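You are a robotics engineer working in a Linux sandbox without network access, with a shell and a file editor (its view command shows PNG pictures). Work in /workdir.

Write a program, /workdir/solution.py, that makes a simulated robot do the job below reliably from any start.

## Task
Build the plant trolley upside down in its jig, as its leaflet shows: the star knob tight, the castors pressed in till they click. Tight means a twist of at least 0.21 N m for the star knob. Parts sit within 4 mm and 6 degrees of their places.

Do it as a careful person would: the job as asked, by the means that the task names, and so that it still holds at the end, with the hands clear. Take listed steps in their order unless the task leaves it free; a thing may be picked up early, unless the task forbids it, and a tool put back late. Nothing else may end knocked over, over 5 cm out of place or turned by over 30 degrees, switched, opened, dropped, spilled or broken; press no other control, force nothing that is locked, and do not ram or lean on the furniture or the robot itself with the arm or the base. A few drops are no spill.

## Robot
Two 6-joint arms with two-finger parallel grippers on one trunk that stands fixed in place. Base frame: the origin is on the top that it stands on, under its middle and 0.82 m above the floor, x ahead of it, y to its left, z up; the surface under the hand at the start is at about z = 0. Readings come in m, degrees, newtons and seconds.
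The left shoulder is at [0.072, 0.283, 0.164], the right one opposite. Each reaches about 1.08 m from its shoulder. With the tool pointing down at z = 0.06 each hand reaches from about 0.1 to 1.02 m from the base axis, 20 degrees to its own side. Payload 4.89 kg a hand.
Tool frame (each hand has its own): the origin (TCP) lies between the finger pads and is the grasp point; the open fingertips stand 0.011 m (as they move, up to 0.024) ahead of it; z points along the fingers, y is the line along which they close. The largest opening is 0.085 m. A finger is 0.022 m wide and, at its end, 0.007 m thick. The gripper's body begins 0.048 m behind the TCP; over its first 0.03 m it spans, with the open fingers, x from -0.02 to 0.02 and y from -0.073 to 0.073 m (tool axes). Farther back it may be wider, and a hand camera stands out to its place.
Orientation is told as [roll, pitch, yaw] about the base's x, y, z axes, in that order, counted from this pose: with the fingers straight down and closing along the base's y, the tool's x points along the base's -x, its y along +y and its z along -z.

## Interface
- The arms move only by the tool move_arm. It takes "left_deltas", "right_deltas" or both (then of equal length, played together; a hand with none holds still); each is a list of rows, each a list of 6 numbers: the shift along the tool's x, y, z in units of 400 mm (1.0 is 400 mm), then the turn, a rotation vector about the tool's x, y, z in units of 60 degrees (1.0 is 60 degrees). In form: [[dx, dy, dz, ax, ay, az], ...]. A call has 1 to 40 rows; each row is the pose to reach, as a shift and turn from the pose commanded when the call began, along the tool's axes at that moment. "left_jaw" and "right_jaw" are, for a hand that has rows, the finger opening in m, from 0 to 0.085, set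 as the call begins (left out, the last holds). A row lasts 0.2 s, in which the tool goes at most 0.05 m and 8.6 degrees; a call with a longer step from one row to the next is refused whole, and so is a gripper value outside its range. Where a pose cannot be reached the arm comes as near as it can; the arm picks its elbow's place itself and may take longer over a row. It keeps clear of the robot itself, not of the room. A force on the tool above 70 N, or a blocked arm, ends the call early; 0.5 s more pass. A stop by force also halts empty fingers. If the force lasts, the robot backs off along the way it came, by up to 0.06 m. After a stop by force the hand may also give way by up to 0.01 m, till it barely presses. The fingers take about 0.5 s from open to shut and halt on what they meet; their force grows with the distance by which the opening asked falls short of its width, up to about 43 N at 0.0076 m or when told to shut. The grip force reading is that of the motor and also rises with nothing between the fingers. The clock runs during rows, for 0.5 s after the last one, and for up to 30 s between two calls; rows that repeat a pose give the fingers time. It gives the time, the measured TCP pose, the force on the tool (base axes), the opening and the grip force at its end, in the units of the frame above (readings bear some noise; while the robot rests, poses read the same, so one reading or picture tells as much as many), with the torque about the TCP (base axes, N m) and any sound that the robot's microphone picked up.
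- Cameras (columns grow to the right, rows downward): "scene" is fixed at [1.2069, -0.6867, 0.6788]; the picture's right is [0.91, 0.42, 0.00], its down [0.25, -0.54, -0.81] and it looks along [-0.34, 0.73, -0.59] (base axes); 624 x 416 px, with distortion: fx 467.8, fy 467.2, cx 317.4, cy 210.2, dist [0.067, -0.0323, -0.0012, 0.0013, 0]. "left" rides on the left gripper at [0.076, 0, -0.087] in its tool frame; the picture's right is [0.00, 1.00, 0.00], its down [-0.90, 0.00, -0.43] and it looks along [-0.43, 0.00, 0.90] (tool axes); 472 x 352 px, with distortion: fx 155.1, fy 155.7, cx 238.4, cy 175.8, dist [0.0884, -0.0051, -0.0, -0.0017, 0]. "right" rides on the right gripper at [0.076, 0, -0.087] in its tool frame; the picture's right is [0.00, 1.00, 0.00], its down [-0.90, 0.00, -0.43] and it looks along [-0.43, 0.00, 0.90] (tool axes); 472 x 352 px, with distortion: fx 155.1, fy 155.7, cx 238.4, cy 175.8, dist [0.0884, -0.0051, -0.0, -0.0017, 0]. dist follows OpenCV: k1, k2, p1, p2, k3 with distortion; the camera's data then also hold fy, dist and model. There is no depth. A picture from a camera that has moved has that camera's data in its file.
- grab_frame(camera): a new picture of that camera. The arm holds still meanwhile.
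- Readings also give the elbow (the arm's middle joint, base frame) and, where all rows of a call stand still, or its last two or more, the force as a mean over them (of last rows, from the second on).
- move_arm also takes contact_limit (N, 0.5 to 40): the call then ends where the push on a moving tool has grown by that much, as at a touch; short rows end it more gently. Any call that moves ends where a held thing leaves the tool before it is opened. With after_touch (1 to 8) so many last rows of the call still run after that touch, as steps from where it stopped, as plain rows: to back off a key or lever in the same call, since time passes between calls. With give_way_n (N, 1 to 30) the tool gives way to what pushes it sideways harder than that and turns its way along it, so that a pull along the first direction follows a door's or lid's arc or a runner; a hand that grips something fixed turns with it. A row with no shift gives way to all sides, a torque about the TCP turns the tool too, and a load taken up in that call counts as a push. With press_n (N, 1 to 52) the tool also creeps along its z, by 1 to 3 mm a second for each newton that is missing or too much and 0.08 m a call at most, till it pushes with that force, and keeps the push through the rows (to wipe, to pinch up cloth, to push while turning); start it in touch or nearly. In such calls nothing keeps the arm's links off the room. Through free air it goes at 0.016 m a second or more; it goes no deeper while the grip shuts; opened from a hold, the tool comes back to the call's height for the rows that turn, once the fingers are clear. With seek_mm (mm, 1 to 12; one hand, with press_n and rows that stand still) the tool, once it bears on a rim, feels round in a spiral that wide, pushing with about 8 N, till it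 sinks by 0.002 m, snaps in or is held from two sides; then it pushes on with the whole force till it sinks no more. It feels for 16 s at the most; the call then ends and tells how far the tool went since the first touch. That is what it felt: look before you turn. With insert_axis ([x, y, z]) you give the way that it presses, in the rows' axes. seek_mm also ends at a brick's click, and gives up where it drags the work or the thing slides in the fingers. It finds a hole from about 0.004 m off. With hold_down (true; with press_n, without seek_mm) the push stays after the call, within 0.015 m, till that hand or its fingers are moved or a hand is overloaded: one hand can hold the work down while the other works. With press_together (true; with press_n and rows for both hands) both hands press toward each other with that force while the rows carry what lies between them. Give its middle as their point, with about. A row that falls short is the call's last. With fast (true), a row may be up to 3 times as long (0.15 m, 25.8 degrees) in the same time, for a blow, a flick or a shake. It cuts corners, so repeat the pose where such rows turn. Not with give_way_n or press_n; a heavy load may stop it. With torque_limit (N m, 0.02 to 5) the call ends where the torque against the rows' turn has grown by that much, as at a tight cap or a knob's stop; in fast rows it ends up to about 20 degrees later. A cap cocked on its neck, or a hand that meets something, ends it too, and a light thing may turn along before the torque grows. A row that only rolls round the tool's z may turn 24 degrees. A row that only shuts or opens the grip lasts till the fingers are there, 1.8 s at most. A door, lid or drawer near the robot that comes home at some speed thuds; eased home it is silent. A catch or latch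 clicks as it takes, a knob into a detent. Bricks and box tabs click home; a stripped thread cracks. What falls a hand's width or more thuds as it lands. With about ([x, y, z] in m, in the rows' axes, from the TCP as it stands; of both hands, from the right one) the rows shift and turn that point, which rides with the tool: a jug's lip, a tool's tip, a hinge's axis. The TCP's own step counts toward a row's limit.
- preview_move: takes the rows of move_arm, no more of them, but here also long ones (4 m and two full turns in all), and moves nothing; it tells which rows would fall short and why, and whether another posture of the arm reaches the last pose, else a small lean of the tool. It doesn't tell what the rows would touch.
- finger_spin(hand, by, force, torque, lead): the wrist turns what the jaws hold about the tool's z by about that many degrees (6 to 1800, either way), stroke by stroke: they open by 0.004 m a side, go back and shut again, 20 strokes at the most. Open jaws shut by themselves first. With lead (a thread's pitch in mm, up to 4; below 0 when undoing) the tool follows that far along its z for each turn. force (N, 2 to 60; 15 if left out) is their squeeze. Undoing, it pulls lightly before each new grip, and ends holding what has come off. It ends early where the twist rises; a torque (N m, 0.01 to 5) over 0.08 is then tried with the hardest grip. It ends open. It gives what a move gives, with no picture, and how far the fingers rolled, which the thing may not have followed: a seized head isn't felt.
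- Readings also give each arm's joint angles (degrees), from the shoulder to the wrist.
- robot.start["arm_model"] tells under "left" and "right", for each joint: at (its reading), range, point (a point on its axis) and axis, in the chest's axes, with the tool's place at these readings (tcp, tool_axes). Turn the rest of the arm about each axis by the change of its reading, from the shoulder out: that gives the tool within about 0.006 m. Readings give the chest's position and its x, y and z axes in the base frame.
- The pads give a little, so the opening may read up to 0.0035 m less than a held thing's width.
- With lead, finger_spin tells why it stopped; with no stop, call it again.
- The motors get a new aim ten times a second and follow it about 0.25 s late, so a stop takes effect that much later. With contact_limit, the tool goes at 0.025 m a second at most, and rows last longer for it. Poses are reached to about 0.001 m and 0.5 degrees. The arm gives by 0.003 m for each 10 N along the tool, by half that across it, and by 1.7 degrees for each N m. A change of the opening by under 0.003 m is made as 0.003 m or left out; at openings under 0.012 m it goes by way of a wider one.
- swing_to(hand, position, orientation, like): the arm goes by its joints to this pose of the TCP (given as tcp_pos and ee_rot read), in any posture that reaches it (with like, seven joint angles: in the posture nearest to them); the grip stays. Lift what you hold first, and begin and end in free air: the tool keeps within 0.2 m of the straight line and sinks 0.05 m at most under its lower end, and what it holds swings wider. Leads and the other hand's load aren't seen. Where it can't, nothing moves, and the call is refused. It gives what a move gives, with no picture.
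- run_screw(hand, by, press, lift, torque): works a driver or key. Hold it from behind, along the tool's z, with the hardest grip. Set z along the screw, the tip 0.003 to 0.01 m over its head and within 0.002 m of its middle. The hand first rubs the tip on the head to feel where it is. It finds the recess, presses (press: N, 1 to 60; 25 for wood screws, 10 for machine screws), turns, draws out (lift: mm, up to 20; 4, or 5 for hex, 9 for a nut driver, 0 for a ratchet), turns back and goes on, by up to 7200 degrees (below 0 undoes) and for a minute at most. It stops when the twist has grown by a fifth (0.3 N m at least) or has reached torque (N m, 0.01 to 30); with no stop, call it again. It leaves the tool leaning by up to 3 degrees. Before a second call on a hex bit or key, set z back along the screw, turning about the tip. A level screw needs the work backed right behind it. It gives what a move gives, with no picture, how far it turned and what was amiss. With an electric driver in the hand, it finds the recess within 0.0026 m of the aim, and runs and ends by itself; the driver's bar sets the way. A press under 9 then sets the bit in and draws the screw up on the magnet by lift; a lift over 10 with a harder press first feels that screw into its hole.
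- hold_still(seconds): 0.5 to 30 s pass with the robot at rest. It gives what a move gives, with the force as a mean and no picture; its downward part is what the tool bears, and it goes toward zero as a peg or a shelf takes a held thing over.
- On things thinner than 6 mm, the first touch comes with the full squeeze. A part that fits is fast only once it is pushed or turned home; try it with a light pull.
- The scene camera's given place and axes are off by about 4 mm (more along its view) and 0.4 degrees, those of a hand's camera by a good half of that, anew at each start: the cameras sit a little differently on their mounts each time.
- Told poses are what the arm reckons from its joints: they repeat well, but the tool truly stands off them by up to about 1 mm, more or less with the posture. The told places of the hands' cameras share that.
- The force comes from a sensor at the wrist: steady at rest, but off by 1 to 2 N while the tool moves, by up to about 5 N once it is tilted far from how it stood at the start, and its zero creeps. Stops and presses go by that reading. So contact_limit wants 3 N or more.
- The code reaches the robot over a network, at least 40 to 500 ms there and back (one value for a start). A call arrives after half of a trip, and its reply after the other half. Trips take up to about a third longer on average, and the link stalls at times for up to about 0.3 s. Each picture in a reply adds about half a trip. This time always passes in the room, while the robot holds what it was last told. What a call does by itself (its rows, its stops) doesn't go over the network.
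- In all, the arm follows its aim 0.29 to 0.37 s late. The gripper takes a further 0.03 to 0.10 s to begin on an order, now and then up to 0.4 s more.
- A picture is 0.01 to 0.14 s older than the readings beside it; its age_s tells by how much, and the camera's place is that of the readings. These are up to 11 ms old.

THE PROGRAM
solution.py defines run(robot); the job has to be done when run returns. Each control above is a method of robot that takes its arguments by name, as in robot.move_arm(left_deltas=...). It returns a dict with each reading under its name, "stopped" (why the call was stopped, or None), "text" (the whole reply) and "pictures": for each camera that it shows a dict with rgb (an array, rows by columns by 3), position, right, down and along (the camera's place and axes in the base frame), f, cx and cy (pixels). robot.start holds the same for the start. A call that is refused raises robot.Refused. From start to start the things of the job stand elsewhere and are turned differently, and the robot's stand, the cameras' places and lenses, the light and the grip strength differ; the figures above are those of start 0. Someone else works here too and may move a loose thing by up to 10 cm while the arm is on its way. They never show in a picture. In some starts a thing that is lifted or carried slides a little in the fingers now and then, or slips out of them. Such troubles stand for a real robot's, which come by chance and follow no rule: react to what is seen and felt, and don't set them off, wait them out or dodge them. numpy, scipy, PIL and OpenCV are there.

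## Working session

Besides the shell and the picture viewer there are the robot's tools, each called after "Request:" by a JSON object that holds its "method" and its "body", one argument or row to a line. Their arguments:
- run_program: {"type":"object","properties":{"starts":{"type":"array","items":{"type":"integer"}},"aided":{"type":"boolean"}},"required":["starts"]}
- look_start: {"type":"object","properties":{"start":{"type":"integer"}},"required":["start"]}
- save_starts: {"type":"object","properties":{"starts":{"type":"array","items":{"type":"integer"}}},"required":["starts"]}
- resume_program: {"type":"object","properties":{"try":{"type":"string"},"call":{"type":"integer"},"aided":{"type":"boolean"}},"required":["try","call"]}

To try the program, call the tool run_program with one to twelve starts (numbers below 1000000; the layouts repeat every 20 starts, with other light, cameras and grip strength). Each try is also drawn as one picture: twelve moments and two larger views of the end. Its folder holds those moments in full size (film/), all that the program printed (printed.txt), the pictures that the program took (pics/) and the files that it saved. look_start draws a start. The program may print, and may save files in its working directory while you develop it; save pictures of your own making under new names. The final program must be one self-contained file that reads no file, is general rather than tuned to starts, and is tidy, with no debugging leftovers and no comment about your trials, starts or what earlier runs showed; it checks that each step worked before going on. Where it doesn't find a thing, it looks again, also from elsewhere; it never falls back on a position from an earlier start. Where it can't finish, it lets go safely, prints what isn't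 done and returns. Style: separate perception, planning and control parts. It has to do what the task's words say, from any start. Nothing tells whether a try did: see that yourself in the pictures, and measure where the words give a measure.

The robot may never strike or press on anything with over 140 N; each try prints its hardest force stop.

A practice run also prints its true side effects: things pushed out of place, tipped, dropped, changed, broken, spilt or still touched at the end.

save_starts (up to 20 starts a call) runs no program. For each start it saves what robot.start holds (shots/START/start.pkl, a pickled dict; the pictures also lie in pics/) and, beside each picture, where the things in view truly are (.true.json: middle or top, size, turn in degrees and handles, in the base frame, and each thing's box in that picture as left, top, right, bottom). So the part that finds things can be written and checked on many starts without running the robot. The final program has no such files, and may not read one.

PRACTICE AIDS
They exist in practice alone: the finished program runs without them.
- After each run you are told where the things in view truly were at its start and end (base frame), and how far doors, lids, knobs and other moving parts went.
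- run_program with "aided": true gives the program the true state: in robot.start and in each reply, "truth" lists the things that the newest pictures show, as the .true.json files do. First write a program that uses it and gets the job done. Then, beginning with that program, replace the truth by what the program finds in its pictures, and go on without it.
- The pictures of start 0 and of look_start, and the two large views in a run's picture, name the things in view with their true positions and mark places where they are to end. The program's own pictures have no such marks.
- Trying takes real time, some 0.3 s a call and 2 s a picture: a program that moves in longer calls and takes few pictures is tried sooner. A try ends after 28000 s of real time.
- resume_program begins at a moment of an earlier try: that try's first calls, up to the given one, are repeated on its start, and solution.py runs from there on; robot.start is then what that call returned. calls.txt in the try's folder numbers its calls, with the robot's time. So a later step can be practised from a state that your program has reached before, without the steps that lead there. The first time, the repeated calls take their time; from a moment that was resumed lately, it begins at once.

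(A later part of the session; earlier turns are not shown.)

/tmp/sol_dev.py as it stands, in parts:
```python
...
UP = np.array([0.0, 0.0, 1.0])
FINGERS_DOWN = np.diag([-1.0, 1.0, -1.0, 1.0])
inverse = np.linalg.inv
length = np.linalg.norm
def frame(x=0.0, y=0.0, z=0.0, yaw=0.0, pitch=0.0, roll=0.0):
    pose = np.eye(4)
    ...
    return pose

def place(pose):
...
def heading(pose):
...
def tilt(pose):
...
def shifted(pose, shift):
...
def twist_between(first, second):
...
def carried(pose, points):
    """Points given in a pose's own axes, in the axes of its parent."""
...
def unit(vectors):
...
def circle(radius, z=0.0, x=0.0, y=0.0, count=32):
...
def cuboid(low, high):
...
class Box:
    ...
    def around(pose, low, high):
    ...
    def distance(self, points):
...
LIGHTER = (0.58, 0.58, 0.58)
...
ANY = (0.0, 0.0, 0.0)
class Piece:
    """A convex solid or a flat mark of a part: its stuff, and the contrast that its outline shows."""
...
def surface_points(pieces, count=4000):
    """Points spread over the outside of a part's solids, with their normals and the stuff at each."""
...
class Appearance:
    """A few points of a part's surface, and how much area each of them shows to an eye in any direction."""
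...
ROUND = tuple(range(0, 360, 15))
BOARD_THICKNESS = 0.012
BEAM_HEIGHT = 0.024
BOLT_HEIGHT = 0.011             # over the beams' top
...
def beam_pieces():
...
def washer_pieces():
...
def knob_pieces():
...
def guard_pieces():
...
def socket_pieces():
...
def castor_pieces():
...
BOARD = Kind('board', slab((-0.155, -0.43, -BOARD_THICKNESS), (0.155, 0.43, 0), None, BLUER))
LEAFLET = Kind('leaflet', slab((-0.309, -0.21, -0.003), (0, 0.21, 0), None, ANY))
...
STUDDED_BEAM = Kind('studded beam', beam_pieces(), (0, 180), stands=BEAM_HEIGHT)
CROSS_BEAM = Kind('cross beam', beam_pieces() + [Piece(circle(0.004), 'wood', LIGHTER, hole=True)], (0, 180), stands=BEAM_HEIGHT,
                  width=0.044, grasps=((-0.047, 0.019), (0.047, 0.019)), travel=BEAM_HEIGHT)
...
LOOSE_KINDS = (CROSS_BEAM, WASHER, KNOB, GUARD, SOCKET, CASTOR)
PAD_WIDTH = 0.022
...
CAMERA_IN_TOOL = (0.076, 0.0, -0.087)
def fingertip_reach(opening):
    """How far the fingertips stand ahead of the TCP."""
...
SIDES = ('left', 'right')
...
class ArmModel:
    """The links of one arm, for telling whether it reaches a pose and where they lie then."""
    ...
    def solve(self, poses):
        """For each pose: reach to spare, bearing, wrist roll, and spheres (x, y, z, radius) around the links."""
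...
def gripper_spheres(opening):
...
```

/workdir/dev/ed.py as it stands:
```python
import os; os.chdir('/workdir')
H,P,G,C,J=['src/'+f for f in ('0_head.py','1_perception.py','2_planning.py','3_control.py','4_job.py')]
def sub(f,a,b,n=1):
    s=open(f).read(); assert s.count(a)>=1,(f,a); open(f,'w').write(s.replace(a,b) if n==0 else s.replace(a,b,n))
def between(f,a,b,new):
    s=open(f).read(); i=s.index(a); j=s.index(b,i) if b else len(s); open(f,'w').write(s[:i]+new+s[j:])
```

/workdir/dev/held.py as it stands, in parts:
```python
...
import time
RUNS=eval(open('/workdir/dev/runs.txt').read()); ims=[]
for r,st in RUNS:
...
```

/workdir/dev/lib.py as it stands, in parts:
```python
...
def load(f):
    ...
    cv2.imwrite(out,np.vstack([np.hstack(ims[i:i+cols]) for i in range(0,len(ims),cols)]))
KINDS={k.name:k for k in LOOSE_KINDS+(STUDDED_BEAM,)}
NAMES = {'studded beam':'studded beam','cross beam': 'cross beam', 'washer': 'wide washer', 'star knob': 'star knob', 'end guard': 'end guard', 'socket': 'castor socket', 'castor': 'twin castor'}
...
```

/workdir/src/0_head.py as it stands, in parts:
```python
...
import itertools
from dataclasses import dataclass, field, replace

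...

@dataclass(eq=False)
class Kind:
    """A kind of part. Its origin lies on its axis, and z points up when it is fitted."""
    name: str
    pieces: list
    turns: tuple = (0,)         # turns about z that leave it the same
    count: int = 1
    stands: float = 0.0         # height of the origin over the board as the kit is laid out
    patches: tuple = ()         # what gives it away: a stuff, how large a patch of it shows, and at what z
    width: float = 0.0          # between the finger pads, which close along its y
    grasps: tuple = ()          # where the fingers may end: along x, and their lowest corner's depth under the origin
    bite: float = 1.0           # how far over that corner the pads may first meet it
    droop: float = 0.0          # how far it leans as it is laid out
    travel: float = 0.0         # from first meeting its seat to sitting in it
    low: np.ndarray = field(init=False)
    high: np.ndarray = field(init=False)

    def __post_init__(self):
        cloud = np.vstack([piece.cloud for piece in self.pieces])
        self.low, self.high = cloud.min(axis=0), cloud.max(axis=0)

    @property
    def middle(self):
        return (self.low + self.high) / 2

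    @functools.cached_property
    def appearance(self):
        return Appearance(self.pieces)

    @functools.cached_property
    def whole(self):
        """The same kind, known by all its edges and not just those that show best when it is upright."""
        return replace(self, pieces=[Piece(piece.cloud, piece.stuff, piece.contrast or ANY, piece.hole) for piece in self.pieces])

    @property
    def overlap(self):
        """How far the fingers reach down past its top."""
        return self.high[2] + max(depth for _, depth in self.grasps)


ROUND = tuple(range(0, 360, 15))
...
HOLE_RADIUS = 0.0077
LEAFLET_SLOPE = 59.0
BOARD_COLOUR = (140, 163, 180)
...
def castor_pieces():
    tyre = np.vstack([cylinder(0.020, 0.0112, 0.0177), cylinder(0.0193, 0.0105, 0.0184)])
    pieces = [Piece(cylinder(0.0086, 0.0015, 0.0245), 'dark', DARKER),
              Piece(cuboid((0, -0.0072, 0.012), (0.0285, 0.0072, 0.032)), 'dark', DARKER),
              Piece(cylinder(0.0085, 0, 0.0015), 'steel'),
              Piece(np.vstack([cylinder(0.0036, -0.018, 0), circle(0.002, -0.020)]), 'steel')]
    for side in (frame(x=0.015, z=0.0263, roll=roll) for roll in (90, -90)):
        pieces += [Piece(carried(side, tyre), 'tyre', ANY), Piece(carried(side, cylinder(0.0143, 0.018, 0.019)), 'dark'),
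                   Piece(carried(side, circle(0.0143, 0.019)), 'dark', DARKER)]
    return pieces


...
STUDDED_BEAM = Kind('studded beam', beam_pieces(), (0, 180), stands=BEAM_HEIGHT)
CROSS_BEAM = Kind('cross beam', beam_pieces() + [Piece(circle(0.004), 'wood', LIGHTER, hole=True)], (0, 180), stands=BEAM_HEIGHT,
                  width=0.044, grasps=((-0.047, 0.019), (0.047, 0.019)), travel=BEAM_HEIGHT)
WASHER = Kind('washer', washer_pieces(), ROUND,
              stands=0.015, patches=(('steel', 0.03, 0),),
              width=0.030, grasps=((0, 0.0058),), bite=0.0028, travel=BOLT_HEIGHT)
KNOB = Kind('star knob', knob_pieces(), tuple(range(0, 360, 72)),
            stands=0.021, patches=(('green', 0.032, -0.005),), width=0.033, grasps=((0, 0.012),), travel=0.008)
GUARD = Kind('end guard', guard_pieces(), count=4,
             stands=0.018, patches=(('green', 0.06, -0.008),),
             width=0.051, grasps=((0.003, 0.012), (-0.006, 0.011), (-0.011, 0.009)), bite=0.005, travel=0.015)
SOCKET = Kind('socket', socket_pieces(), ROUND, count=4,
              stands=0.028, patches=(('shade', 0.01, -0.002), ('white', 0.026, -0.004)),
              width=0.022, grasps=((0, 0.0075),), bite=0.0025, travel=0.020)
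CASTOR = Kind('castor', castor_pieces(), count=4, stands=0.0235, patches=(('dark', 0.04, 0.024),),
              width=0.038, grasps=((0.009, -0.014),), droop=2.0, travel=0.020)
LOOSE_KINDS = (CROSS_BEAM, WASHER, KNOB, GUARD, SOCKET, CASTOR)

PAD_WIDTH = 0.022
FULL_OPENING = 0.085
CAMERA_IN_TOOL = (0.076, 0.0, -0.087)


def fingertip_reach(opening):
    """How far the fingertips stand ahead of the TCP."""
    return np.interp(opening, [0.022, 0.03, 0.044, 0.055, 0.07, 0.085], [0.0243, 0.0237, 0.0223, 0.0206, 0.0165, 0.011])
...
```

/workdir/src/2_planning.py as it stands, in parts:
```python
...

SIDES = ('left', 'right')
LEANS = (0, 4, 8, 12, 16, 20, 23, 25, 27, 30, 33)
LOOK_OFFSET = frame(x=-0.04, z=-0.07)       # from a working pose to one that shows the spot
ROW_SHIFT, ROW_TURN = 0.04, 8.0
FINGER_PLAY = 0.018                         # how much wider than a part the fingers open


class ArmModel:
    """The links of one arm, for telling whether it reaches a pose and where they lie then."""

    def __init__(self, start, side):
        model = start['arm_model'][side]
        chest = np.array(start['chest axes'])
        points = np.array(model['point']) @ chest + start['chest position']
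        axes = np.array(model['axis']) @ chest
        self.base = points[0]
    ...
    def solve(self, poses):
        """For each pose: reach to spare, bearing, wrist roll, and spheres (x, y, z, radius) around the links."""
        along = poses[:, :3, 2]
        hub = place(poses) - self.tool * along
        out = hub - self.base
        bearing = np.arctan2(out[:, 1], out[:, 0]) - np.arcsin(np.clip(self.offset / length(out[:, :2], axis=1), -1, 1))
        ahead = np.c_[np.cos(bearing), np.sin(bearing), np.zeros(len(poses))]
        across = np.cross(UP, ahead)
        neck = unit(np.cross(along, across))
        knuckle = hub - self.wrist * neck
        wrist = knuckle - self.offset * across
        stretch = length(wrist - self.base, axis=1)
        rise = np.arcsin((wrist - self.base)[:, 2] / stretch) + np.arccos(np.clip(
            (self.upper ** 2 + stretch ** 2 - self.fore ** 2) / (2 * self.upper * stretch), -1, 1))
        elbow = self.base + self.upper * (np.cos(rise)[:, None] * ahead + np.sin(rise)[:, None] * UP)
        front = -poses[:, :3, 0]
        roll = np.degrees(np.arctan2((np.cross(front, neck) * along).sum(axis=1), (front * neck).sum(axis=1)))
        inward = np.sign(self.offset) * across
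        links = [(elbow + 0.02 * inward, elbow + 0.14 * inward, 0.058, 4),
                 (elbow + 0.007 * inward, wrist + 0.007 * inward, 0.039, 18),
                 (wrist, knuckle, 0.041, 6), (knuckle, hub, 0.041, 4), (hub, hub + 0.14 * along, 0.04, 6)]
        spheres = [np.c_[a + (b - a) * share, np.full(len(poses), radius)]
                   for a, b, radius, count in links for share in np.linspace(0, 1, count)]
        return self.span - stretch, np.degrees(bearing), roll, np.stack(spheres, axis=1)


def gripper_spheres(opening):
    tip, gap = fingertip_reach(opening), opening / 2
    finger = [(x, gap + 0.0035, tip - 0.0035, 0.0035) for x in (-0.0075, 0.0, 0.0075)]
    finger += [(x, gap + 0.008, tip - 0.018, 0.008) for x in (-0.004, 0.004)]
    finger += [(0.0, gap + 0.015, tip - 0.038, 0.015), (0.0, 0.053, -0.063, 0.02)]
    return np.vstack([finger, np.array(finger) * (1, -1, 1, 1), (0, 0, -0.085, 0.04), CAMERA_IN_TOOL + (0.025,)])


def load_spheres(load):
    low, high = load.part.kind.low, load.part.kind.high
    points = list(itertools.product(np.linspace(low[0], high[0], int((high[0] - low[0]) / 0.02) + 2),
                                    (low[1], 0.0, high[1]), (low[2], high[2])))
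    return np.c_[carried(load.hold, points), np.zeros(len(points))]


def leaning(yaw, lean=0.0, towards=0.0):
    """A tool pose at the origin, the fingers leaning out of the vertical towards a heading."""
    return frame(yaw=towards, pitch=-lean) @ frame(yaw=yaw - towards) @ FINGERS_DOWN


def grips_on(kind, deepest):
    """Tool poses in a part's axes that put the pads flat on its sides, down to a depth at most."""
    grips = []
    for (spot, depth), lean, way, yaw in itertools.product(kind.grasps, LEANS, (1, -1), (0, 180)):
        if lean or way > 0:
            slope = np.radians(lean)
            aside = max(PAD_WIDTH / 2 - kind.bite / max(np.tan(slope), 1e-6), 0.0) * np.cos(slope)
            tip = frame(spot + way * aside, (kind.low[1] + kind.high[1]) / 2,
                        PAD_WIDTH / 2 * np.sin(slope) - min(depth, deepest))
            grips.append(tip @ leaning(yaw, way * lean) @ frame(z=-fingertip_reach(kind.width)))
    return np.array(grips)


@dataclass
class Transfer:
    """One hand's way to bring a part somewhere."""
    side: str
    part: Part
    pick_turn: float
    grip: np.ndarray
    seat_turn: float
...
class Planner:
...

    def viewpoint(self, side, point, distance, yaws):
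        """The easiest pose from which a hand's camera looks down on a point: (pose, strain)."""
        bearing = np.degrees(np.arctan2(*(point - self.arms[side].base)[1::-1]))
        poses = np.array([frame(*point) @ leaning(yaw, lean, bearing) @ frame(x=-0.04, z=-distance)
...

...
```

View /tmp/m.png

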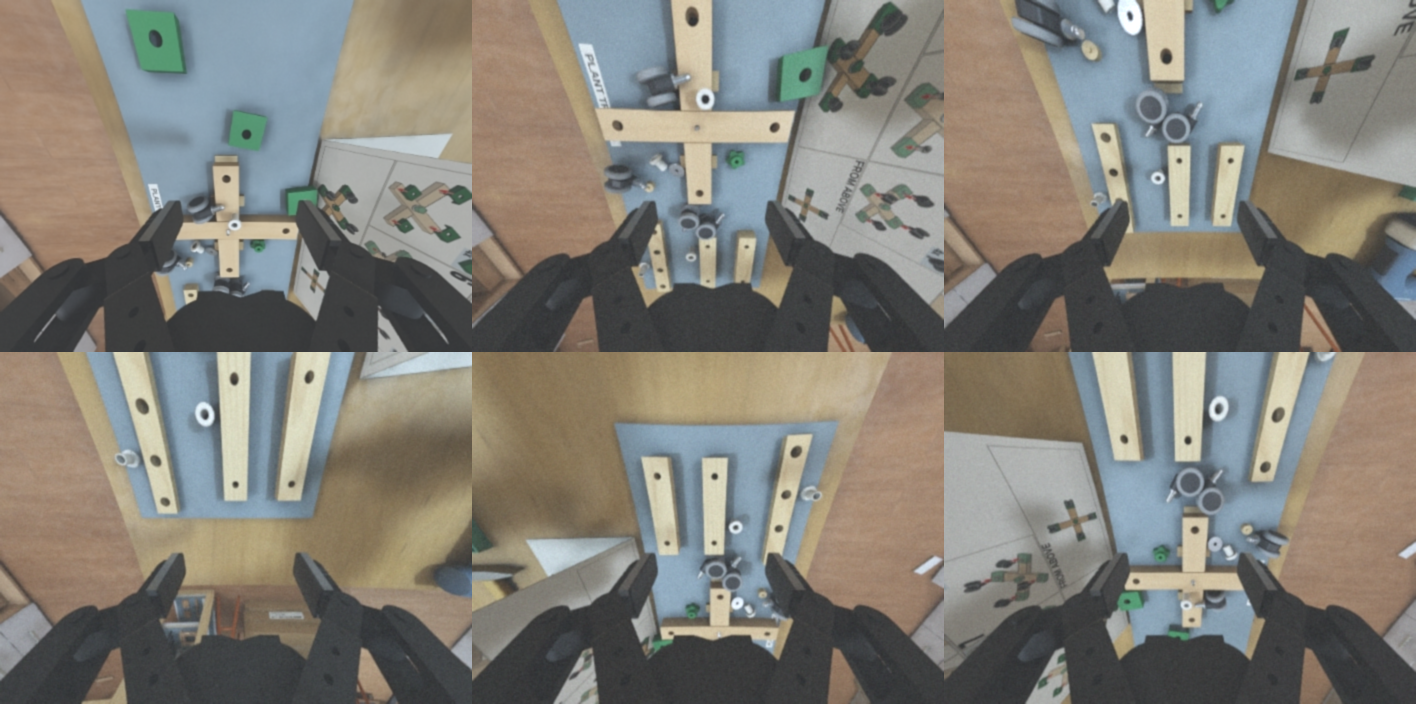

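```bash
cd /workdir && cp -r src /tmp/src_before_planner && cat > /tmp/e1.py <<'E'
import sys; sys.path.insert(0,'/workdir/dev')
from ed import *
between(H,'@dataclass(eq=False)\nclass Kind:','ROUND = ','''@dataclass(eq=False)
class Kind:
    """A kind of part. Its origin lies on its axis, and z points up when it is fitted."""
    name: str
    pieces: list
    turns: tuple = (0,)         # turns about z that leave it the same
    count: int = 1
    stands: float = 0.0         # height of the origin over the board as the kit is laid out
    droop: float = 0.0          # how far it leans as it is laid out
    patches: tuple = ()         # what gives it away: a stuff, how large a patch of it shows, and at what z
    width: float = 0.0          # between the finger pads, which close along its y
    grasps: tuple = ()          # where the fingers may end: along x, and their lowest corner's depth under the origin
    bite: float = 1.0           # how far over that corner the pads may first meet it
    pinches: tuple = ()         # other ways to take it: a point, the heading or pitch of the closing line, the width
    rests: tuple = ((0, 0),)    # roll and pitch at which it can be left on the board
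    travel: float = 0.0         # from first meeting its seat to sitting in it
    slack: float = 0.0025       # how far over its seat it may be let go

    def __post_init__(self):
        self.cloud = np.vstack([piece.cloud for piece in self.pieces])
        self.low, self.high = self.cloud.min(axis=0), self.cloud.max(axis=0)
        self.middle = (self.low + self.high) / 2

    @functools.cached_property
    def appearance(self):
        return Appearance(self.pieces)

    @functools.cached_property
    def whole(self):
        """The same kind, known by all its edges and not just those that show best when it is upright."""
        return replace(self, pieces=[Piece(piece.cloud, piece.stuff, piece.contrast or ANY, piece.hole) for piece in self.pieces])


''')
sub(H,'from dataclasses import dataclass, field, replace','from dataclasses import dataclass, field, replace')
sub(H,"    pinches: tuple = ()         # other ways to take it: a point, the heading or pitch of the closing line, the width",
      "    pinches: tuple = ()         # ways to take it lying: a frame between the pads, which close along its y, and the width")
between(H,"CROSS_BEAM = Kind(",'LOOSE_KINDS','''CROSS_BEAM = Kind('cross beam', beam_pieces() + [Piece(circle(0.004), 'wood', LIGHTER, hole=True)], (0, 180),
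                  stands=BEAM_HEIGHT, width=0.044, grasps=((-0.047, 0.019), (0.047, 0.019)), travel=BEAM_HEIGHT,
                  pinches=((frame(x=0.047, z=-0.012), 0.044),))
WASHER = Kind('washer', washer_pieces(), ROUND, stands=0.015, patches=(('steel', 0.03, 0),),
              width=0.030, grasps=((0, 0.0058), (0, 0.0026)), bite=0.0026, travel=BOLT_HEIGHT, slack=0.005,
              pinches=((frame(z=-0.0015), 0.030), (frame(x=0.009, z=-0.0015, roll=90), 0.003)))
KNOB = Kind('star knob', knob_pieces(), tuple(range(0, 360, 72)), stands=0.021, patches=(('green', 0.032, -0.005),),
            width=0.033, grasps=((0, 0.012),), travel=0.008,
            pinches=((frame(y=0.002, z=-0.0045, yaw=90), 0.033), (frame(z=-0.016, yaw=90), 0.016)),
            rests=((0, 0), (60, 0), (85, 0), (180, 0)))
GUARD = Kind('end guard', guard_pieces(), count=4, stands=0.018, patches=(('green', 0.06, -0.008),),
             width=0.051, grasps=((0.003, 0.012), (-0.006, 0.011), (-0.011, 0.009)), bite=0.005, travel=0.015,
             pinches=((frame(x=0.004, z=-0.009), 0.051), (frame(x=0.004, z=-0.002, yaw=90), 0.0515)),
             rests=((0, 0), (90, 0), (-90, 0), (0, 90), (180, 0)))
SOCKET = Kind('socket', socket_pieces(), ROUND, count=4, stands=0.028, patches=(('shade', 0.01, -0.002), ('white', 0.026, -0.004)),
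              width=0.022, grasps=((0, 0.0085), (0, 0.0055)), bite=0.0025, travel=0.020, slack=0.004,
              pinches=((frame(z=-0.003), 0.022), (frame(z=-0.018), 0.014), (frame(z=-0.013, roll=90), 0.026)),
              rests=((0, 0), (0, 79), (0, 100), (0, 180)))
CASTOR = Kind('castor', castor_pieces(), count=4, stands=0.0235, droop=2.0, patches=(('dark', 0.04, 0.024),),
              width=0.038, grasps=((0.009, -0.014),), travel=0.020, slack=0.005,
              pinches=((frame(*AXLE), 0.038),) + tuple((frame(*AXLE, pitch=pitch) @ frame(y=side * 0.0145, yaw=90), 0.040)
                                                       for pitch in range(0, 180, 45) for side in (1, -1)),
              rests=((0, -52), (0, 88), (90, 0), (-90, 0)))
''')
sub(H,"LEAFLET_SLOPE = 59.0","AXLE = (0.015, 0.0, 0.0263)     # of a castor's wheels\nLEAFLET_SLOPE = 59.0")
sub(H,"(frame(x=0.015, z=0.0263, roll=roll) for roll","(frame(*AXLE, roll=roll) for roll")
between(H,'@dataclass(eq=False)\nclass Part:',None,'''@dataclass(eq=False)
class Part:
    kind: Kind
    pose: np.ndarray
    fitted: bool = False
    lost: bool = False          # its pose is only where it was last known to be
    astray: bool = False        # it has left its place in the kit
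    failed: list = field(default_factory=list)      # tool poses at which it could not be taken

    @property
    def box(self):
        return Box.around(self.pose, self.kind.low, self.kind.high)

    @property
    def cloud(self):
        return carried(self.pose, self.kind.cloud)

    @property
    def middle(self):
        return place(self.box.pose)


@dataclass(eq=False)
class Seat:
    """Where a part belongs, or may wait: a pose on the part that carries it."""
    kind: Kind
    base: Part
    offset: np.ndarray
    final: bool = True

    @property
    def pose(self):
        return self.base.pose @ self.offset

    @property
    def turns(self):
        """The turns about z at which a part may be put there."""
        return ROUND if self.kind is KNOB and self.final else self.kind.turns

    def turned(self, turn):
        return replace(self, offset=self.offset @ frame(yaw=turn))

    def holds(self, part, rise=0.002):
        """Whether a part is in this seat, or no more than some way over it."""
        misses = np.array([twist_between(pose, part.pose) for pose in turned(self.pose, self.turns)])
        near = length(misses[0, :2]) < 0.003 and -0.003 < misses[0, 2] < rise
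        return near and np.degrees(length(misses[:, 3:], axis=1).min()) < (9 if self.turns is ROUND else 4)


@dataclass
class Load:
    """A part in a gripper, with its pose in the tool's axes and its width between the pads."""
    part: Part
    hold: np.ndarray
    width: float
    sure: bool = True           # the hold is good enough for fitting it


def fixture(pose, low, high):
    return Part(Kind('fixture', [Piece(cuboid(low, high), 'wood')]), pose, fitted=True)


@dataclass
class World:
    """What is known of the bench."""
    board: Part
    leaflet: Part
    parts: list = field(default_factory=list)
    fixtures: list = field(default_factory=list)

    @property
    def floor(self):
        return place(self.board.pose)[2]

    def ground(self, points):
        """The height of the board or the table under these points."""
        local = carried(inverse(self.board.pose), points)
        return self.floor - BOARD_THICKNESS * (np.abs(local[..., :2]) > BOARD.high[:2]).any(axis=-1)

    def all(self, kind):
        return [part for part in self.parts if part.kind is kind]

    def loose(self, kind):
        return [part for part in self.all(kind) if not part.fitted]

    def things(self, without=None):
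        return [part for part in self.parts if part is not without and not part.lost] + self.fixtures + [self.leaflet]

    def add_fixtures(self):
        """Notes the racks, the washer's post and the jig's blocks, from the parts that they hold."""
        across, along = self.board.pose[:3, :2].T
        for kind, half, margin, top in ((CASTOR, 0.019, 0.025, -0.0015), (SOCKET, 0.0175, 0.021, -0.0115), (WASHER, 0.008, 0.008, -0.003)):
            rest = sorted(self.all(kind), key=lambda part: place(part.pose) @ along)
            while rest:
                first = place(rest[0].pose)
                row = [part for part in rest if abs((place(part.pose) - first) @ across) < half]
                rest = [part for part in rest if part not in row]
                span = (place(row[-1].pose) - first) @ along
                self.fixtures.append(fixture(frame(*first, heading(self.board.pose)),
                                             (-half, -margin, -kind.stands), (half, span + margin, top)))
        for beam, (x, y, half_x, half_y) in itertools.product(self.all(STUDDED_BEAM), JIG_BLOCKS):
            self.fixtures.append(fixture(beam.pose @ frame(x, y, -BEAM_HEIGHT), (-half_x, -half_y, 0), (half_x, half_y, 0.010)))
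''')
sub(H,"LEAFLET_SLOPE = 59.0","JIG_BLOCKS = ((0, 0, 0.153, 0.019), (-0.059, 0, 0.012, 0.032), (0.059, 0, 0.012, 0.032))   # middles and half sizes\nLEAFLET_SLOPE = 59.0")

between(G,'SIDES = ','class ArmModel','''SIDES = ('left', 'right')
LEANS = (0, 4, 8, 12, 16, 20, 23, 25, 27, 30, 33)
ROW_SHIFT, ROW_TURN = 0.04, 8.0
FINGER_PLAY = 0.014             # how much wider than a part the fingers open
LINK_HEIGHT = 0.06              # that the arm keeps over the table
MOVE_COST = 4.0                 # of setting a part down on its way, in units of strain
EASY_COST = 25.0                # under which a plan is taken without seeking a longer one


''')
sub(G,"(wrist, knuckle, 0.041, 6), (knuckle, hub, 0.041, 4), (hub, hub + 0.14 * along, 0.04, 6)]","(wrist, knuckle, 0.041, 6), (knuckle, hub, 0.041, 4), (hub, hub + 0.084 * along, 0.04, 4)]")
between(G,'def gripper_spheres','    def viewpoint','''def gripper_spheres(opening):
    """Spheres (x, y, z, radius) round the gripper, its fingertips as far out as when they close on something."""
    tip, gap = fingertip_reach(opening - FINGER_PLAY), opening / 2
    finger = [(x, gap + y, tip, 0.0) for x in (-PAD_WIDTH / 2, PAD_WIDTH / 2) for y in (0.0, 0.007)]
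    finger += [(0.0, gap + 0.0035, tip - 0.0035, 0.0035)] + [(x, gap + 0.008, tip - 0.018, 0.008) for x in (-0.004, 0.004)]
    finger += [(0.0, gap + 0.015, tip - 0.038, 0.015), (0.0, 0.053, -0.063, 0.02)]
    body = [(0, 0, -0.085, 0.04), (0, 0, -0.125, 0.04), CAMERA_IN_TOOL + (0.025,)]
    return np.vstack([finger, np.array(finger) * (1, -1, 1, 1), body])


def load_spheres(load):
    low, high = load.part.kind.low, load.part.kind.high
    points = list(itertools.product(np.linspace(low[0], high[0], int((high[0] - low[0]) / 0.02) + 2),
                                    (low[1], 0.0, high[1]), (low[2], high[2])))
    return np.c_[carried(load.hold, points), np.zeros(len(points))]


def leaning(yaw, lean=0.0, towards=0.0):
    """A tool pose at the origin, the fingers leaning out of the vertical towards a heading."""
    return frame(yaw=towards, pitch=-lean) @ frame(yaw=yaw - towards) @ FINGERS_DOWN


def look_pose(work):
    """The pose from which the hand's camera shows the spot where the fingers are to work."""
    look = work @ frame(x=-0.04, z=-0.07)
    look[..., 2, 3] = np.maximum(look[..., 2, 3], work[..., 2, 3] + 0.045)
    return look


def way_out(tool, part, width):
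    """The shift that takes open fingers clear of a part: upwards, but along the faces of the pads."""
    way = unit(UP - tool[2, 1] * tool[:3, 1])
    lowest = (carried(tool, gripper_spheres(width + FINGER_PLAY)[:4, :3]) @ way).min()
    return way * ((part.cloud @ way).max() - lowest + 0.01)


@dataclass
class Grip:
    """A tool pose in a part's axes. With a plain one, from above and across its y, the part can be fitted."""
    pose: np.ndarray
    width: float
    cost: float
    plain: bool


@functools.cache
def plain_grips(kind):
    grips, deepest = [], max(depth for _, depth in kind.grasps)
    for (spot, depth), lean, way, yaw in itertools.product(kind.grasps, LEANS, (1, -1), (0, 180)):
        if lean or way > 0:
            slope = np.radians(lean)
            aside = max(PAD_WIDTH / 2 - kind.bite / max(np.tan(slope), 1e-6), 0.0) * np.cos(slope)
            tip = frame(spot + way * aside, kind.middle[1], PAD_WIDTH / 2 * np.sin(slope) - depth)
            grips.append(Grip(tip @ leaning(yaw, way * lean) @ frame(z=-fingertip_reach(kind.width)), kind.width,
                              600 * (deepest - depth), plain=kind is not KNOB or not lean))
    return grips


@functools.cache
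def pinch_grips(kind):
    """Grips from all round each of a kind's pinches, where no wider bit of the part comes between the pads."""
    grips, points = [], surface_points(kind.pieces)[0]
    holds = ((0.0, 0.011, 1.0), (0.0, 0.006, 1.5), (0.0, 0.003, 3.0), (0.006, 0.005, 3.0), (-0.006, 0.005, 3.0))
    for (pinch, width), pitch, yaw, (aside, past, cost) in itertools.product(kind.pinches, ROUND, (0, 180), holds):
        tip = pinch @ frame(pitch=pitch) @ frame(x=aside, z=past, yaw=yaw)
        x, y, z = carried(inverse(tip), points).T
        covered = (np.abs(x) < PAD_WIDTH / 2 + 0.0015) & (z < 0.0015)
        if np.abs(y[covered]).max() < width / 2 + 0.0008 and z[covered].min() > -0.06:
            grips.append(Grip(tip @ frame(z=-fingertip_reach(width)), width, cost, plain=False))
    return grips


@dataclass
class Transfer:
    """One hand's way to take a part, turned about its z, and to put it somewhere."""
    cost: float
    side: str
    part: Part
    turn: float
    grip: Grip
    target: Seat

    @property
    def pick(self):
        return self.part.pose @ frame(yaw=self.turn) @ self.grip.pose


class Planner:
    def __init__(self, start, world):
        self.arms = {side: ArmModel(start, side) for side in SIDES}
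        self.world = world

    def margins(self, side, poses, opening, without=None, load=None):
        """For each pose, what is to spare: reach, wrist roll, room for the links and room for the hand."""
        arm = self.arms[side]
        reach, _, roll, links = arm.solve(poses)
        link_room = (np.minimum(self.world.leaflet.box.distance(links[..., :3]), links[..., 2] - LINK_HEIGHT) - links[..., 3]).min(axis=1)
        spheres = np.vstack([gripper_spheres(opening)] + ([load_spheres(load)] if load else []))
        centres = carried(poses, spheres[:, :3])
        hand_room = (centres[..., 2] - self.world.ground(centres) - spheres[:, 3]).min(axis=1)
        for box in [thing.box for thing in self.world.things(without)]:
            near = (box.distance(place(poses)) < 0.2) & (reach > -0.01)
            hand_room[near] = np.minimum(hand_room[near], (box.distance(centres[near]) - spheres[:, 3]).min(axis=1))
        return reach, arm.most_roll - np.abs(roll), link_room, hand_room

    def strain(self, side, poses, opening, without=None):
        """How ill each pose suits the arm; infinite where it can't be taken."""
        reach, roll, link_room, hand_room = self.margins(side, poses, opening, without)
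        possible = (reach > 0.002) & (roll > 2) & (link_room > -0.015) & (hand_room > 0)
        tight = sum(weight * np.exp(-np.maximum(margin, -0.02) / scale) for margin, weight, scale in (
            (reach, 3, 0.006), (roll, 3, 3.0), (link_room, 10, 0.011), (hand_room, 2, 0.003)))
        lean = np.degrees(np.arccos(np.clip(-poses[:, 2, 2], -1, 1)))
        return np.where(possible, tight + lean / 20 + 4 * np.maximum(-poses[:, 2, 0], 0) + 4 * np.abs(poses[:, 2, 1]), np.inf)

    def work_strain(self, side, part, poses, grips, leeway):
        """The same for holding a part at each pose by each grip, where the fingers may stop short by some leeway."""
        tools = poses[:, None] @ np.array([grip.pose for grip in grips])
        upward = tools[..., 2, :3]
        fair = (upward[..., 2] < -0.47) & (upward[..., 0] > -0.67) & (np.abs(upward[..., 1]) < 0.6)
        strains = np.full(fair.shape, np.inf)
        widths = np.array([grip.width for grip in grips])
        for width in np.unique(widths):
            chosen = fair & (widths == width)
            work = tools[chosen]
            strain = self.strain(side, shifted(work, leeway * UP), width + FINGER_PLAY, part)
            for stage in (shifted(work, (part.kind.travel + 0.012) * UP), look_pose(work)):
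                left = np.isfinite(strain)
                strain[left] += 0.3 * self.strain(side, stage[left], width + FINGER_PLAY, part)
            strains[chosen] = strain
        return strains

    def put_strain(self, side, part, seat, grips):
        """For each of a seat's turns and each grip, the strain of putting a part there."""
        strains = self.work_strain(side, part, turned(seat.pose, seat.turns), grips, 0.004)
        return np.where([grip.plain or not seat.final for grip in grips], strains, np.inf)

    def pick_strain(self, side, part, grips):
        """For each of a part's turns and each grip, the strain of taking it, which is more where that failed before."""
        poses = turned(part.pose, part.kind.turns)
        strains = self.work_strain(side, part, poses, grips, 0.001) + [grip.cost for grip in grips]
        tools = poses[:, None] @ np.array([grip.pose for grip in grips])
        for failed in part.failed:
            strains += 8 * np.exp(np.abs(tools[..., :3, :3] * failed[:3, :3]).sum(axis=(-1, -2)) * 0 + 5 * (
                np.abs(tools[..., :3, 1] @ failed[:3, 1]) + tools[..., :3, 2] @ failed[:3, 2] - 2))
        return strains

    def free_spots(self, without, room, apart):
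        """Points on the board with nothing within some room, the freest first and some way apart."""
        steps = [np.arange(room - half, half - room + 1e-6, 0.025) for half in BOARD.high[:2]]
        spots = carried(self.world.board.pose, list(itertools.product(*steps, [0.0])))
        gaps = np.min([thing.box.distance(spots + 0.01 * UP) for thing in self.world.things(without)], axis=0)
        chosen = []
        for index in np.argsort(-gaps)[:np.count_nonzero(gaps > room)]:
            if all(length(spots[index] - spot) > apart for spot in chosen):
                chosen.append(spots[index])
        return chosen

    def stops(self, part, rests, apart):
        """Where a part may be left on its way: on free spots of the board, a castor also in an empty socket."""
        kind, board, stops = part.kind, self.world.board, []
        for (roll, pitch), spot in itertools.product(rests, self.free_spots(part, 0.05, apart)):
            rest = frame(roll=roll, pitch=pitch)
            rest = shifted(rest, -carried(rest, [kind.middle])[0] * (1, 1, 0) - UP * carried(rest, kind.cloud)[:, 2].min())
            span = 360 if (roll + pitch) % 180 else 360 // len(kind.turns)
            stops += [Seat(kind, board, inverse(board.pose) @ frame(*spot, yaw) @ rest, final=False) for yaw in range(0, span, 30)]
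        for socket in self.world.all(SOCKET) if kind is CASTOR else ():
            if socket.fitted and all(length(place(other.pose) - place(socket.pose)) > 0.01 for other in self.world.all(CASTOR) if other is not part):
                stops += [Seat(kind, socket, frame(yaw=yaw), final=False) for yaw in range(0, 360, 30)]
        return stops

    def onward(self, part, seat, stops, grips):
        """For the seat and each stop: the least cost of getting a part that is left there into the seat."""
        costs = np.array([grip.cost for grip in grips])
        strains = np.array([[self.put_strain(side, part, target, grips).min(axis=0) for side in SIDES] for target in [seat] + stops])
        left = np.r_[0.0, np.full(len(stops), np.inf)]
        for _ in range(3):
            in_hand = (strains + left[:, None, None]).min(axis=0)
            left[1:] = MOVE_COST + (strains[1:] + costs + in_hand).min(axis=(1, 2))
        return left, strains + left[:, None, None]

    def choices(self, part):
        """Ever wider choices of stops and grips: none, upright for changing hands, and lying for turning it over."""
        kind = part.kind
        yield [], plain_grips(kind)
        yield self.stops(part, [rest for rest in kind.rests if not any(rest)], 0.03), plain_grips(kind)
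        yield self.stops(part, kind.rests, 0.09), plain_grips(kind) + pinch_grips(kind)

    def transfer(self, parts, seat):
        """The first move of the easiest way to bring one of the parts into a seat, or None."""
        options = []
        for stops, grips in self.choices(parts[0]):
            targets = [seat] + stops
            left, totals = self.onward(parts[0], seat, stops, grips)
            for part, (number, side) in itertools.product(parts, enumerate(SIDES)):
                picks = self.pick_strain(side, part, grips)
                index = (picks.min(axis=0) + totals[:, number].min(axis=0)).argmin()
                grip, stop = grips[index], totals[:, number, index].argmin()
                cost, turn, target_turn = self.least_roll(side, part, targets[stop], grip, picks[:, index])
                options.append(Transfer(cost + left[stop], side, part, turn, grip, targets[stop].turned(target_turn)))
            if min(option.cost for option in options) < EASY_COST:
                break
        return min((option for option in options if np.isfinite(option.cost)), key=lambda option: option.cost, default=None)

    def least_roll(self, side, part, target, grip, picks):
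        """The cost and the turns at both ends of a move, taking those that roll the wrist least."""
        first, second = (self.arms[side].solve(turned(pose, turns) @ grip.pose)[2]
                         for pose, turns in ((part.pose, part.kind.turns), (target.pose, target.turns)))
        costs = (picks + np.abs(first) / 600)[:, None] + self.put_strain(side, part, target, [grip]).T + np.abs(first[:, None] - second) / 300
        pick, put = np.unravel_index(costs.argmin(), costs.shape)
        return costs.min(), part.kind.turns[pick], target.turns[put]

    def target(self, side, load, seat):
        """Where to put a part as it lies in the fingers now, or None."""
        part, options = load.part, []
        grip = Grip(inverse(load.hold), load.width, 0.0, plain=load.sure)
        for stops, grips in self.choices(part):
            for target, left in zip([seat] + stops, self.onward(part, seat, stops, grips)[0]):
                costs = self.put_strain(side, part, target, [grip])[:, 0] + left
                options.append((costs.min(), target.turned(target.turns[costs.argmin()])))
            cost, target = min(options, key=lambda option: option[0])
            if cost < EASY_COST:
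                break
        return target if np.isfinite(cost) else None

''')
sub(G,'''            strains += 8 * np.exp(np.abs(tools[..., :3, :3] * failed[:3, :3]).sum(axis=(-1, -2)) * 0 + 5 * (
                np.abs(tools[..., :3, 1] @ failed[:3, 1]) + tools[..., :3, 2] @ failed[:3, 2] - 2))''',
'''            strains += 8 * np.exp(5 * (np.abs(tools[..., :3, 1] @ failed[:3, 1]) + tools[..., :3, 2] @ failed[:3, 2] - 2))''')
E
python3 /tmp/e1.py && cat > dev/p4.py <<'E'
from lib import *
import time
def world(cx,cy):
    W=World(Part(BOARD,frame(0.855,0.09,0.012)),Part(LEAFLET,frame(cx+0.0965,cy,0,0,59)))
    P=W.parts
    P+=[Part(STUDDED_BEAM,frame(0.855,0.09,0.036,90),True),Part(CROSS_BEAM,frame(0.855,-0.125,0.036)),Part(WASHER,frame(0.95,0.2,0.027)),Part(KNOB,frame(0.76,0.2,0.033,90))]
    P+=[Part(GUARD,frame(x,y,0.03,a)) for x,y,a in[(0.82,-0.207,180),(0.82,-0.295,-90),(0.93,-0.207,90),(0.93,-0.295,180)]]
    P+=[Part(SOCKET,frame(0.955,0.305+0.06*k,0.04)) for k in range(4)]+[Part(CASTOR,frame(x,y,0.0355,90)) for x in(0.755,0.84) for y in(0.34,0.455)]
    W.add_fixtures()
    return W
def desc(pl,side,T,part,w):
    m=pl.margins(side,T[None],w+FINGER_PLAY,part); z=T[:3,2]
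    return '%s ln%3.0f az%5.0f cam%5.0f|re%4.0f ro%4.0f li%4.0f h%4.1f'%(np.round(place(T),3),np.degrees(np.arccos(-z[2])),np.degrees(np.arctan2(z[1],z[0])),heading(T),m[0][0]*1e3,m[1][0],m[2][0]*1e3,m[3][0]*1e3)
def seats(W):
    stud=W.parts[0]; cross=yield Seat(CROSS_BEAM,stud,frame(yaw=90)); cross.pose=stud.pose@frame(yaw=90)
    yield Seat(WASHER,stud,frame(z=0.003)); yield Seat(KNOB,stud,frame(z=0.024))
    ends=[(cross,180),(stud,0),(cross,0),(stud,180)]; gs=[]; ss=[]
    for b,y in ends: gs.append((yield Seat(GUARD,b,frame(yaw=y)@frame(x=0.115,z=0.003))))
    for g in gs: ss.append((yield Seat(SOCKET,g,frame(z=0.006))))
    for s,(b,_) in zip(ss,ends): yield Seat(CASTOR,s,frame(yaw=heading(b.pose)-heading(s.pose)))
def inst(pl,seat,parts=None,show=True):
    parts=parts or pl.world.loose(seat.kind)
    for k in range(6):
        t0=time.time(); t=pl.transfer(parts,seat)
        if t is None: print(seat.kind.name,'NO PLAN %.1fs'%(time.time()-t0)); return None
        g=t.target.pose
        if show: print(seat.kind.name[:6] if t.target.final else '  stop',t.side[0],'w%.0f'%(t.grip.width*1e3),'c%.1f'%t.grip.cost,desc(pl,t.side,t.pick,t.part,t.grip.width),'->',desc(pl,t.side,g@t.grip.pose,t.part,t.grip.width),'tilt %.0f'%tilt(g),'%.1f %.1fs'%(t.cost,time.time()-t0))
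        t.part.pose=g; parts=[t.part]
        if t.target.final: t.part.fitted=True; return t.part
    print('LOOP')
if __name__=='__main__':
  st=pickle.load(open('/workdir/shots/0/start.pkl','rb'))
  for cx,cy in [(0.593,0.137),(0.58,0.046)][:int(sys.argv[1])]:
    W=world(cx,cy); pl=Planner(st,W); gen=seats(W); seat=next(gen)
    try:
        while True: seat=gen.send(inst(pl,seat))
    except StopIteration: pass
E
cd dev && python3 p4.py 2; python3 -c "
from lib import *
import time
for k in LOOSE_KINDS:
    t=time.time(); print(k.name,len(plain_grips(k)),len(pinch_grips(k)),round(time.time()-t,1))"
```

```text
cross  r w44 c0.0 [ 0.806 -0.125  0.04 ] ln  4 az   -0 cam   -0|re 124 ro   7 li  98 h 5.0 -> [0.806 0.09  0.04 ] ln  4 az   -0 cam   -0|re  21 ro  21 li  64 h 5.0 tilt 0 2.0 0.1s
washer l w30 c0.0 [0.947 0.202 0.046] ln  8 az  -30 cam  -30|re  30 ro  20 li  29 h 9.2 -> [0.853 0.092 0.058] ln  8 az  -45 cam  -45|re  82 ro  28 li  56 h-2.8 tilt 0 3.9 0.3s
star k l w33 c0.0 [0.761 0.199 0.044] ln  0 az    0 cam -126|re 175 ro 114 li  53 h 9.0 -> [0.856 0.089 0.071] ln  0 az    0 cam -120|re  43 ro 101 li  55 h 9.8 tilt 0 0.4 0.1s
  stop r w51 c0.0 [ 0.817 -0.207  0.039] ln  0 az    0 cam  180|re 124 ro 169 li  97 h 6.0 -> [ 0.75  -0.014  0.039] ln  0 az    0 cam -120|re 110 ro 136 li  76 h 6.0 tilt 0 13.2 6.4s
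end gu l w51 c1.8 [0.762 0.005 0.045] ln 23 az -120 cam -120|re  91 ro 102 li  52 h 9.0 -> [0.951 0.09  0.054] ln 23 az   -0 cam   -0|re  47 ro   8 li  13 h10.5 tilt 0 9.7 0.1s
  stop r w51 c0.0 [ 0.82  -0.298  0.039] ln  0 az    0 cam  -90|re 141 ro  84 li  97 h 6.0 -> [ 0.751 -0.015  0.039] lnnan az    0 cam -150|re 110 ro 166 li  76 h 6.0 tilt 0 5.0 7.5s
end gu l w51 c0.0 [ 0.751 -0.015  0.039] lnnan az    0 cam   30|re  95 ro  48 li  44 h 6.0 -> [0.855 0.208 0.048] ln  0 az    0 cam  -90|re  86 ro  79 li  64 h10.5 tilt 0 1.4 0.1s
end gu r w51 c0.0 [ 0.93  -0.204  0.039] ln  0 az    0 cam   90|re  14 ro  80 li  97 h 6.0 -> [0.737 0.09  0.048] ln  0 az    0 cam  180|re  61 ro 147 li  65 h10.5 tilt 0 1.4 0.1s
end gu r w51 c0.0 [ 0.924 -0.295  0.041] ln  8 az   -0 cam  180|re  72 ro 174 li  97 h 6.0 -> [ 0.855 -0.031  0.05 ] ln  8 az   90 cam  -90|re  39 ro 100 li 106 h10.5 tilt 0 3.7 0.0s
socket l w22 c0.0 [0.95  0.426 0.058] ln 25 az  -15 cam  -15|re 117 ro  20 li 101 h 3.0 -> [0.966 0.093 0.063] ln 25 az  -30 cam  -30|re  45 ro  13 li  16 h-2.5 tilt 0 8.2 0.6s
socket l w22 c0.0 [0.954 0.366 0.057] ln  4 az  -30 cam  -30|re  29 ro  31 li  56 h 3.0 -> [0.854 0.206 0.062] ln  4 az  -45 cam  -45|re 100 ro  35 li  72 h-2.5 tilt 0 2.8 0.6s
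socket l w22 c0.0 [0.953 0.485 0.057] ln  4 az  -15 cam  -15|re  29 ro  23 li  53 h 3.0 -> [0.739 0.091 0.062] ln  4 az  -45 cam  -45|re 169 ro  25 li  54 h-2.5 tilt 0 2.8 0.5s
socket l w22 c0.0 [0.952 0.307 0.057] ln  8 az  -30 cam  -30|re  41 ro  27 li  76 h 3.0 -> [ 0.853 -0.023  0.062] ln  8 az  -45 cam  -45|re  33 ro  20 li  29 h-2.5 tilt 0 4.0 0.4s
castor l w38 c0.0 [0.755 0.472 0.075] ln 20 az  -90 cam  -90|re 194 ro 108 li 123 h11.0 -> [0.953 0.09  0.084] ln 20 az   -0 cam   -0|re  30 ro   8 li  23 h20.0 tilt 0 5.6 0.1s
castor l w38 c0.0 [0.84  0.464 0.072] ln  0 az    0 cam  -90|re 123 ro  98 li 131 h17.0 -> [0.855 0.214 0.082] ln  0 az    0 cam  -90|re  81 ro  80 li  83 h17.6 tilt 0 0.2 0.1s
castor l w38 c0.0 [0.84  0.349 0.072] ln  0 az    0 cam   90|re 121 ro  80 li 122 h10.6 -> [0.731 0.09  0.082] ln  0 az    0 cam  180|re 154 ro 159 li  74 h17.6 tilt 0 0.6 0.1s
castor l w38 c0.0 [0.755 0.354 0.074] ln 12 az  -90 cam  -90|re 208 ro  95 li  99 h17.0 -> [ 0.855 -0.011  0.084] ln 12 az  -90 cam  -90|re  23 ro  68 li  37 h20.0 tilt 0 2.6 0.0s
cross  r w44 c0.0 [ 0.805 -0.125  0.041] ln  8 az   -0 cam   -0|re 142 ro   7 li  95 h 5.0 -> [0.805 0.09  0.041] ln  8 az   -0 cam   -0|re  37 ro  22 li  17 h 5.0 tilt 0 4.3 0.1s
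washer l w30 c0.0 [0.947 0.202 0.046] ln  8 az  -30 cam  -30|re  30 ro  20 li  55 h 9.2 -> [0.853 0.092 0.058] ln  8 az  -45 cam  -45|re  82 ro  28 li  72 h-2.8 tilt 0 3.1 0.3s
star k l w33 c0.0 [0.761 0.199 0.044] ln  0 az    0 cam -126|re 175 ro 114 li  94 h 9.0 -> [0.856 0.089 0.071] ln  0 az    0 cam -120|re  43 ro 101 li  66 h 9.8 tilt 0 0.3 0.1s
  stop r w51 c0.0 [ 0.817 -0.207  0.039] ln  0 az    0 cam  180|re 124 ro 169 li  97 h 6.0 -> [ 0.75  -0.014  0.039] ln  0 az    0 cam -120|re 110 ro 136 li  69 h 6.0 tilt 0 9.7 6.5s
end gu l w51 c0.6 [ 0.759 -0.     0.043] ln 20 az -120 cam -120|re  93 ro 100 li  57 h 7.0 -> [0.957 0.09  0.052] ln 20 az   -0 cam   -0|re  31 ro   8 li  27 h10.5 tilt 0 6.3 0.1s
  stop r w51 c0.0 [ 0.82  -0.298  0.039] ln  0 az    0 cam   90|re 141 ro  86 li  97 h 6.0 -> [ 0.75  -0.014  0.039] ln  0 az    0 cam   90|re 110 ro  64 li  69 h 6.0 tilt 0 4.7 7.5s
end gu l w51 c0.0 [ 0.75  -0.014  0.039] ln  0 az    0 cam  -90|re  95 ro  62 li  49 h 6.0 -> [0.855 0.208 0.048] ln  0 az    0 cam   90|re  86 ro  91 li 106 h10.5 tilt 0 1.2 0.1s
end gu r w51 c0.0 [ 0.93  -0.204  0.039] ln  0 az    0 cam   90|re  14 ro  80 li  64 h 6.0 -> [0.737 0.09  0.048] ln  0 az    0 cam  180|re  61 ro 147 li  42 h10.5 tilt 0 1.6 0.1s
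end gu r w51 c0.0 [ 0.924 -0.295  0.041] ln  8 az   -0 cam  180|re  72 ro 174 li  97 h 6.0 -> [ 0.855 -0.031  0.05 ] ln  8 az   90 cam  -90|re  39 ro 100 li 100 h10.5 tilt 0 3.7 0.0s
socket l w22 c0.0 [0.951 0.426 0.058] ln 20 az  -15 cam  -15|re  99 ro  20 li 107 h 3.0 -> [0.966 0.092 0.063] ln 20 az  -30 cam  -30|re  26 ro  14 li  49 h-2.5 tilt 0 5.5 0.6s
socket l w22 c0.0 [0.954 0.486 0.057] ln  4 az  -30 cam  -30|re  27 ro  39 li  95 h 3.0 -> [0.854 0.206 0.062] ln  4 az  -45 cam  -45|re 100 ro  35 li 119 h-2.5 tilt 0 2.7 0.6s
socket l w22 c0.0 [0.954 0.366 0.057] ln  4 az  -30 cam  -30|re  29 ro  31 li  65 h 3.0 -> [0.739 0.091 0.062] ln  4 az  -45 cam  -45|re 169 ro  25 li  62 h-2.5 tilt 0 2.7 0.6s
socket l w22 c0.0 [0.952 0.307 0.057] ln  8 az  -30 cam  -30|re  41 ro  27 li  74 h 3.0 -> [ 0.853 -0.023  0.062] ln  8 az  -45 cam  -45|re  33 ro  20 li  32 h-2.5 tilt 0 3.8 0.3s
castor l w38 c0.0 [0.755 0.472 0.075] ln 20 az  -90 cam  -90|re 194 ro 108 li 123 h11.0 -> [0.953 0.09  0.084] ln 20 az   -0 cam   -0|re  30 ro   8 li  40 h20.0 tilt 0 4.8 0.1s
castor l w38 c0.0 [0.84  0.464 0.072] ln  0 az    0 cam  -90|re 123 ro  98 li 131 h17.0 -> [0.855 0.214 0.082] ln  0 az    0 cam  -90|re  81 ro  80 li 129 h17.6 tilt 0 0.2 0.1s
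castor l w38 c0.0 [0.84  0.349 0.072] ln  0 az    0 cam   90|re 121 ro  80 li 131 h10.6 -> [0.731 0.09  0.082] ln  0 az    0 cam  180|re 154 ro 159 li  80 h17.6 tilt 0 0.6 0.1s
castor l w38 c0.0 [0.755 0.354 0.074] ln 12 az  -90 cam  -90|re 208 ro  95 li 129 h17.0 -> [ 0.855 -0.011  0.084] ln 12 az  -90 cam  -90|re  23 ro  68 li  40 h20.0 tilt 0 2.5 0.0s
cross beam 84 172 0.0
washer 84 480 0.1
star knob 42 250 0.1
end guard 126 480 0.1
socket 84 544 0.1
castor 42 934 0.2/workdir/dev/p4.py:13: RuntimeWarning: invalid value encountered in arccos
  return '%s ln%3.0f az%5.0f cam%5.0f|re%4.0f ro%4.0f li%4.0f h%4.1f'%(np.round(place(T),3),np.degrees(np.arccos(-z[2])),np.degrees(np.arctan2(z[1],z[0])),heading(T),m[0][0]*1e3,m[1][0],m[2][0]*1e3,m[3][0]*1e3)
```

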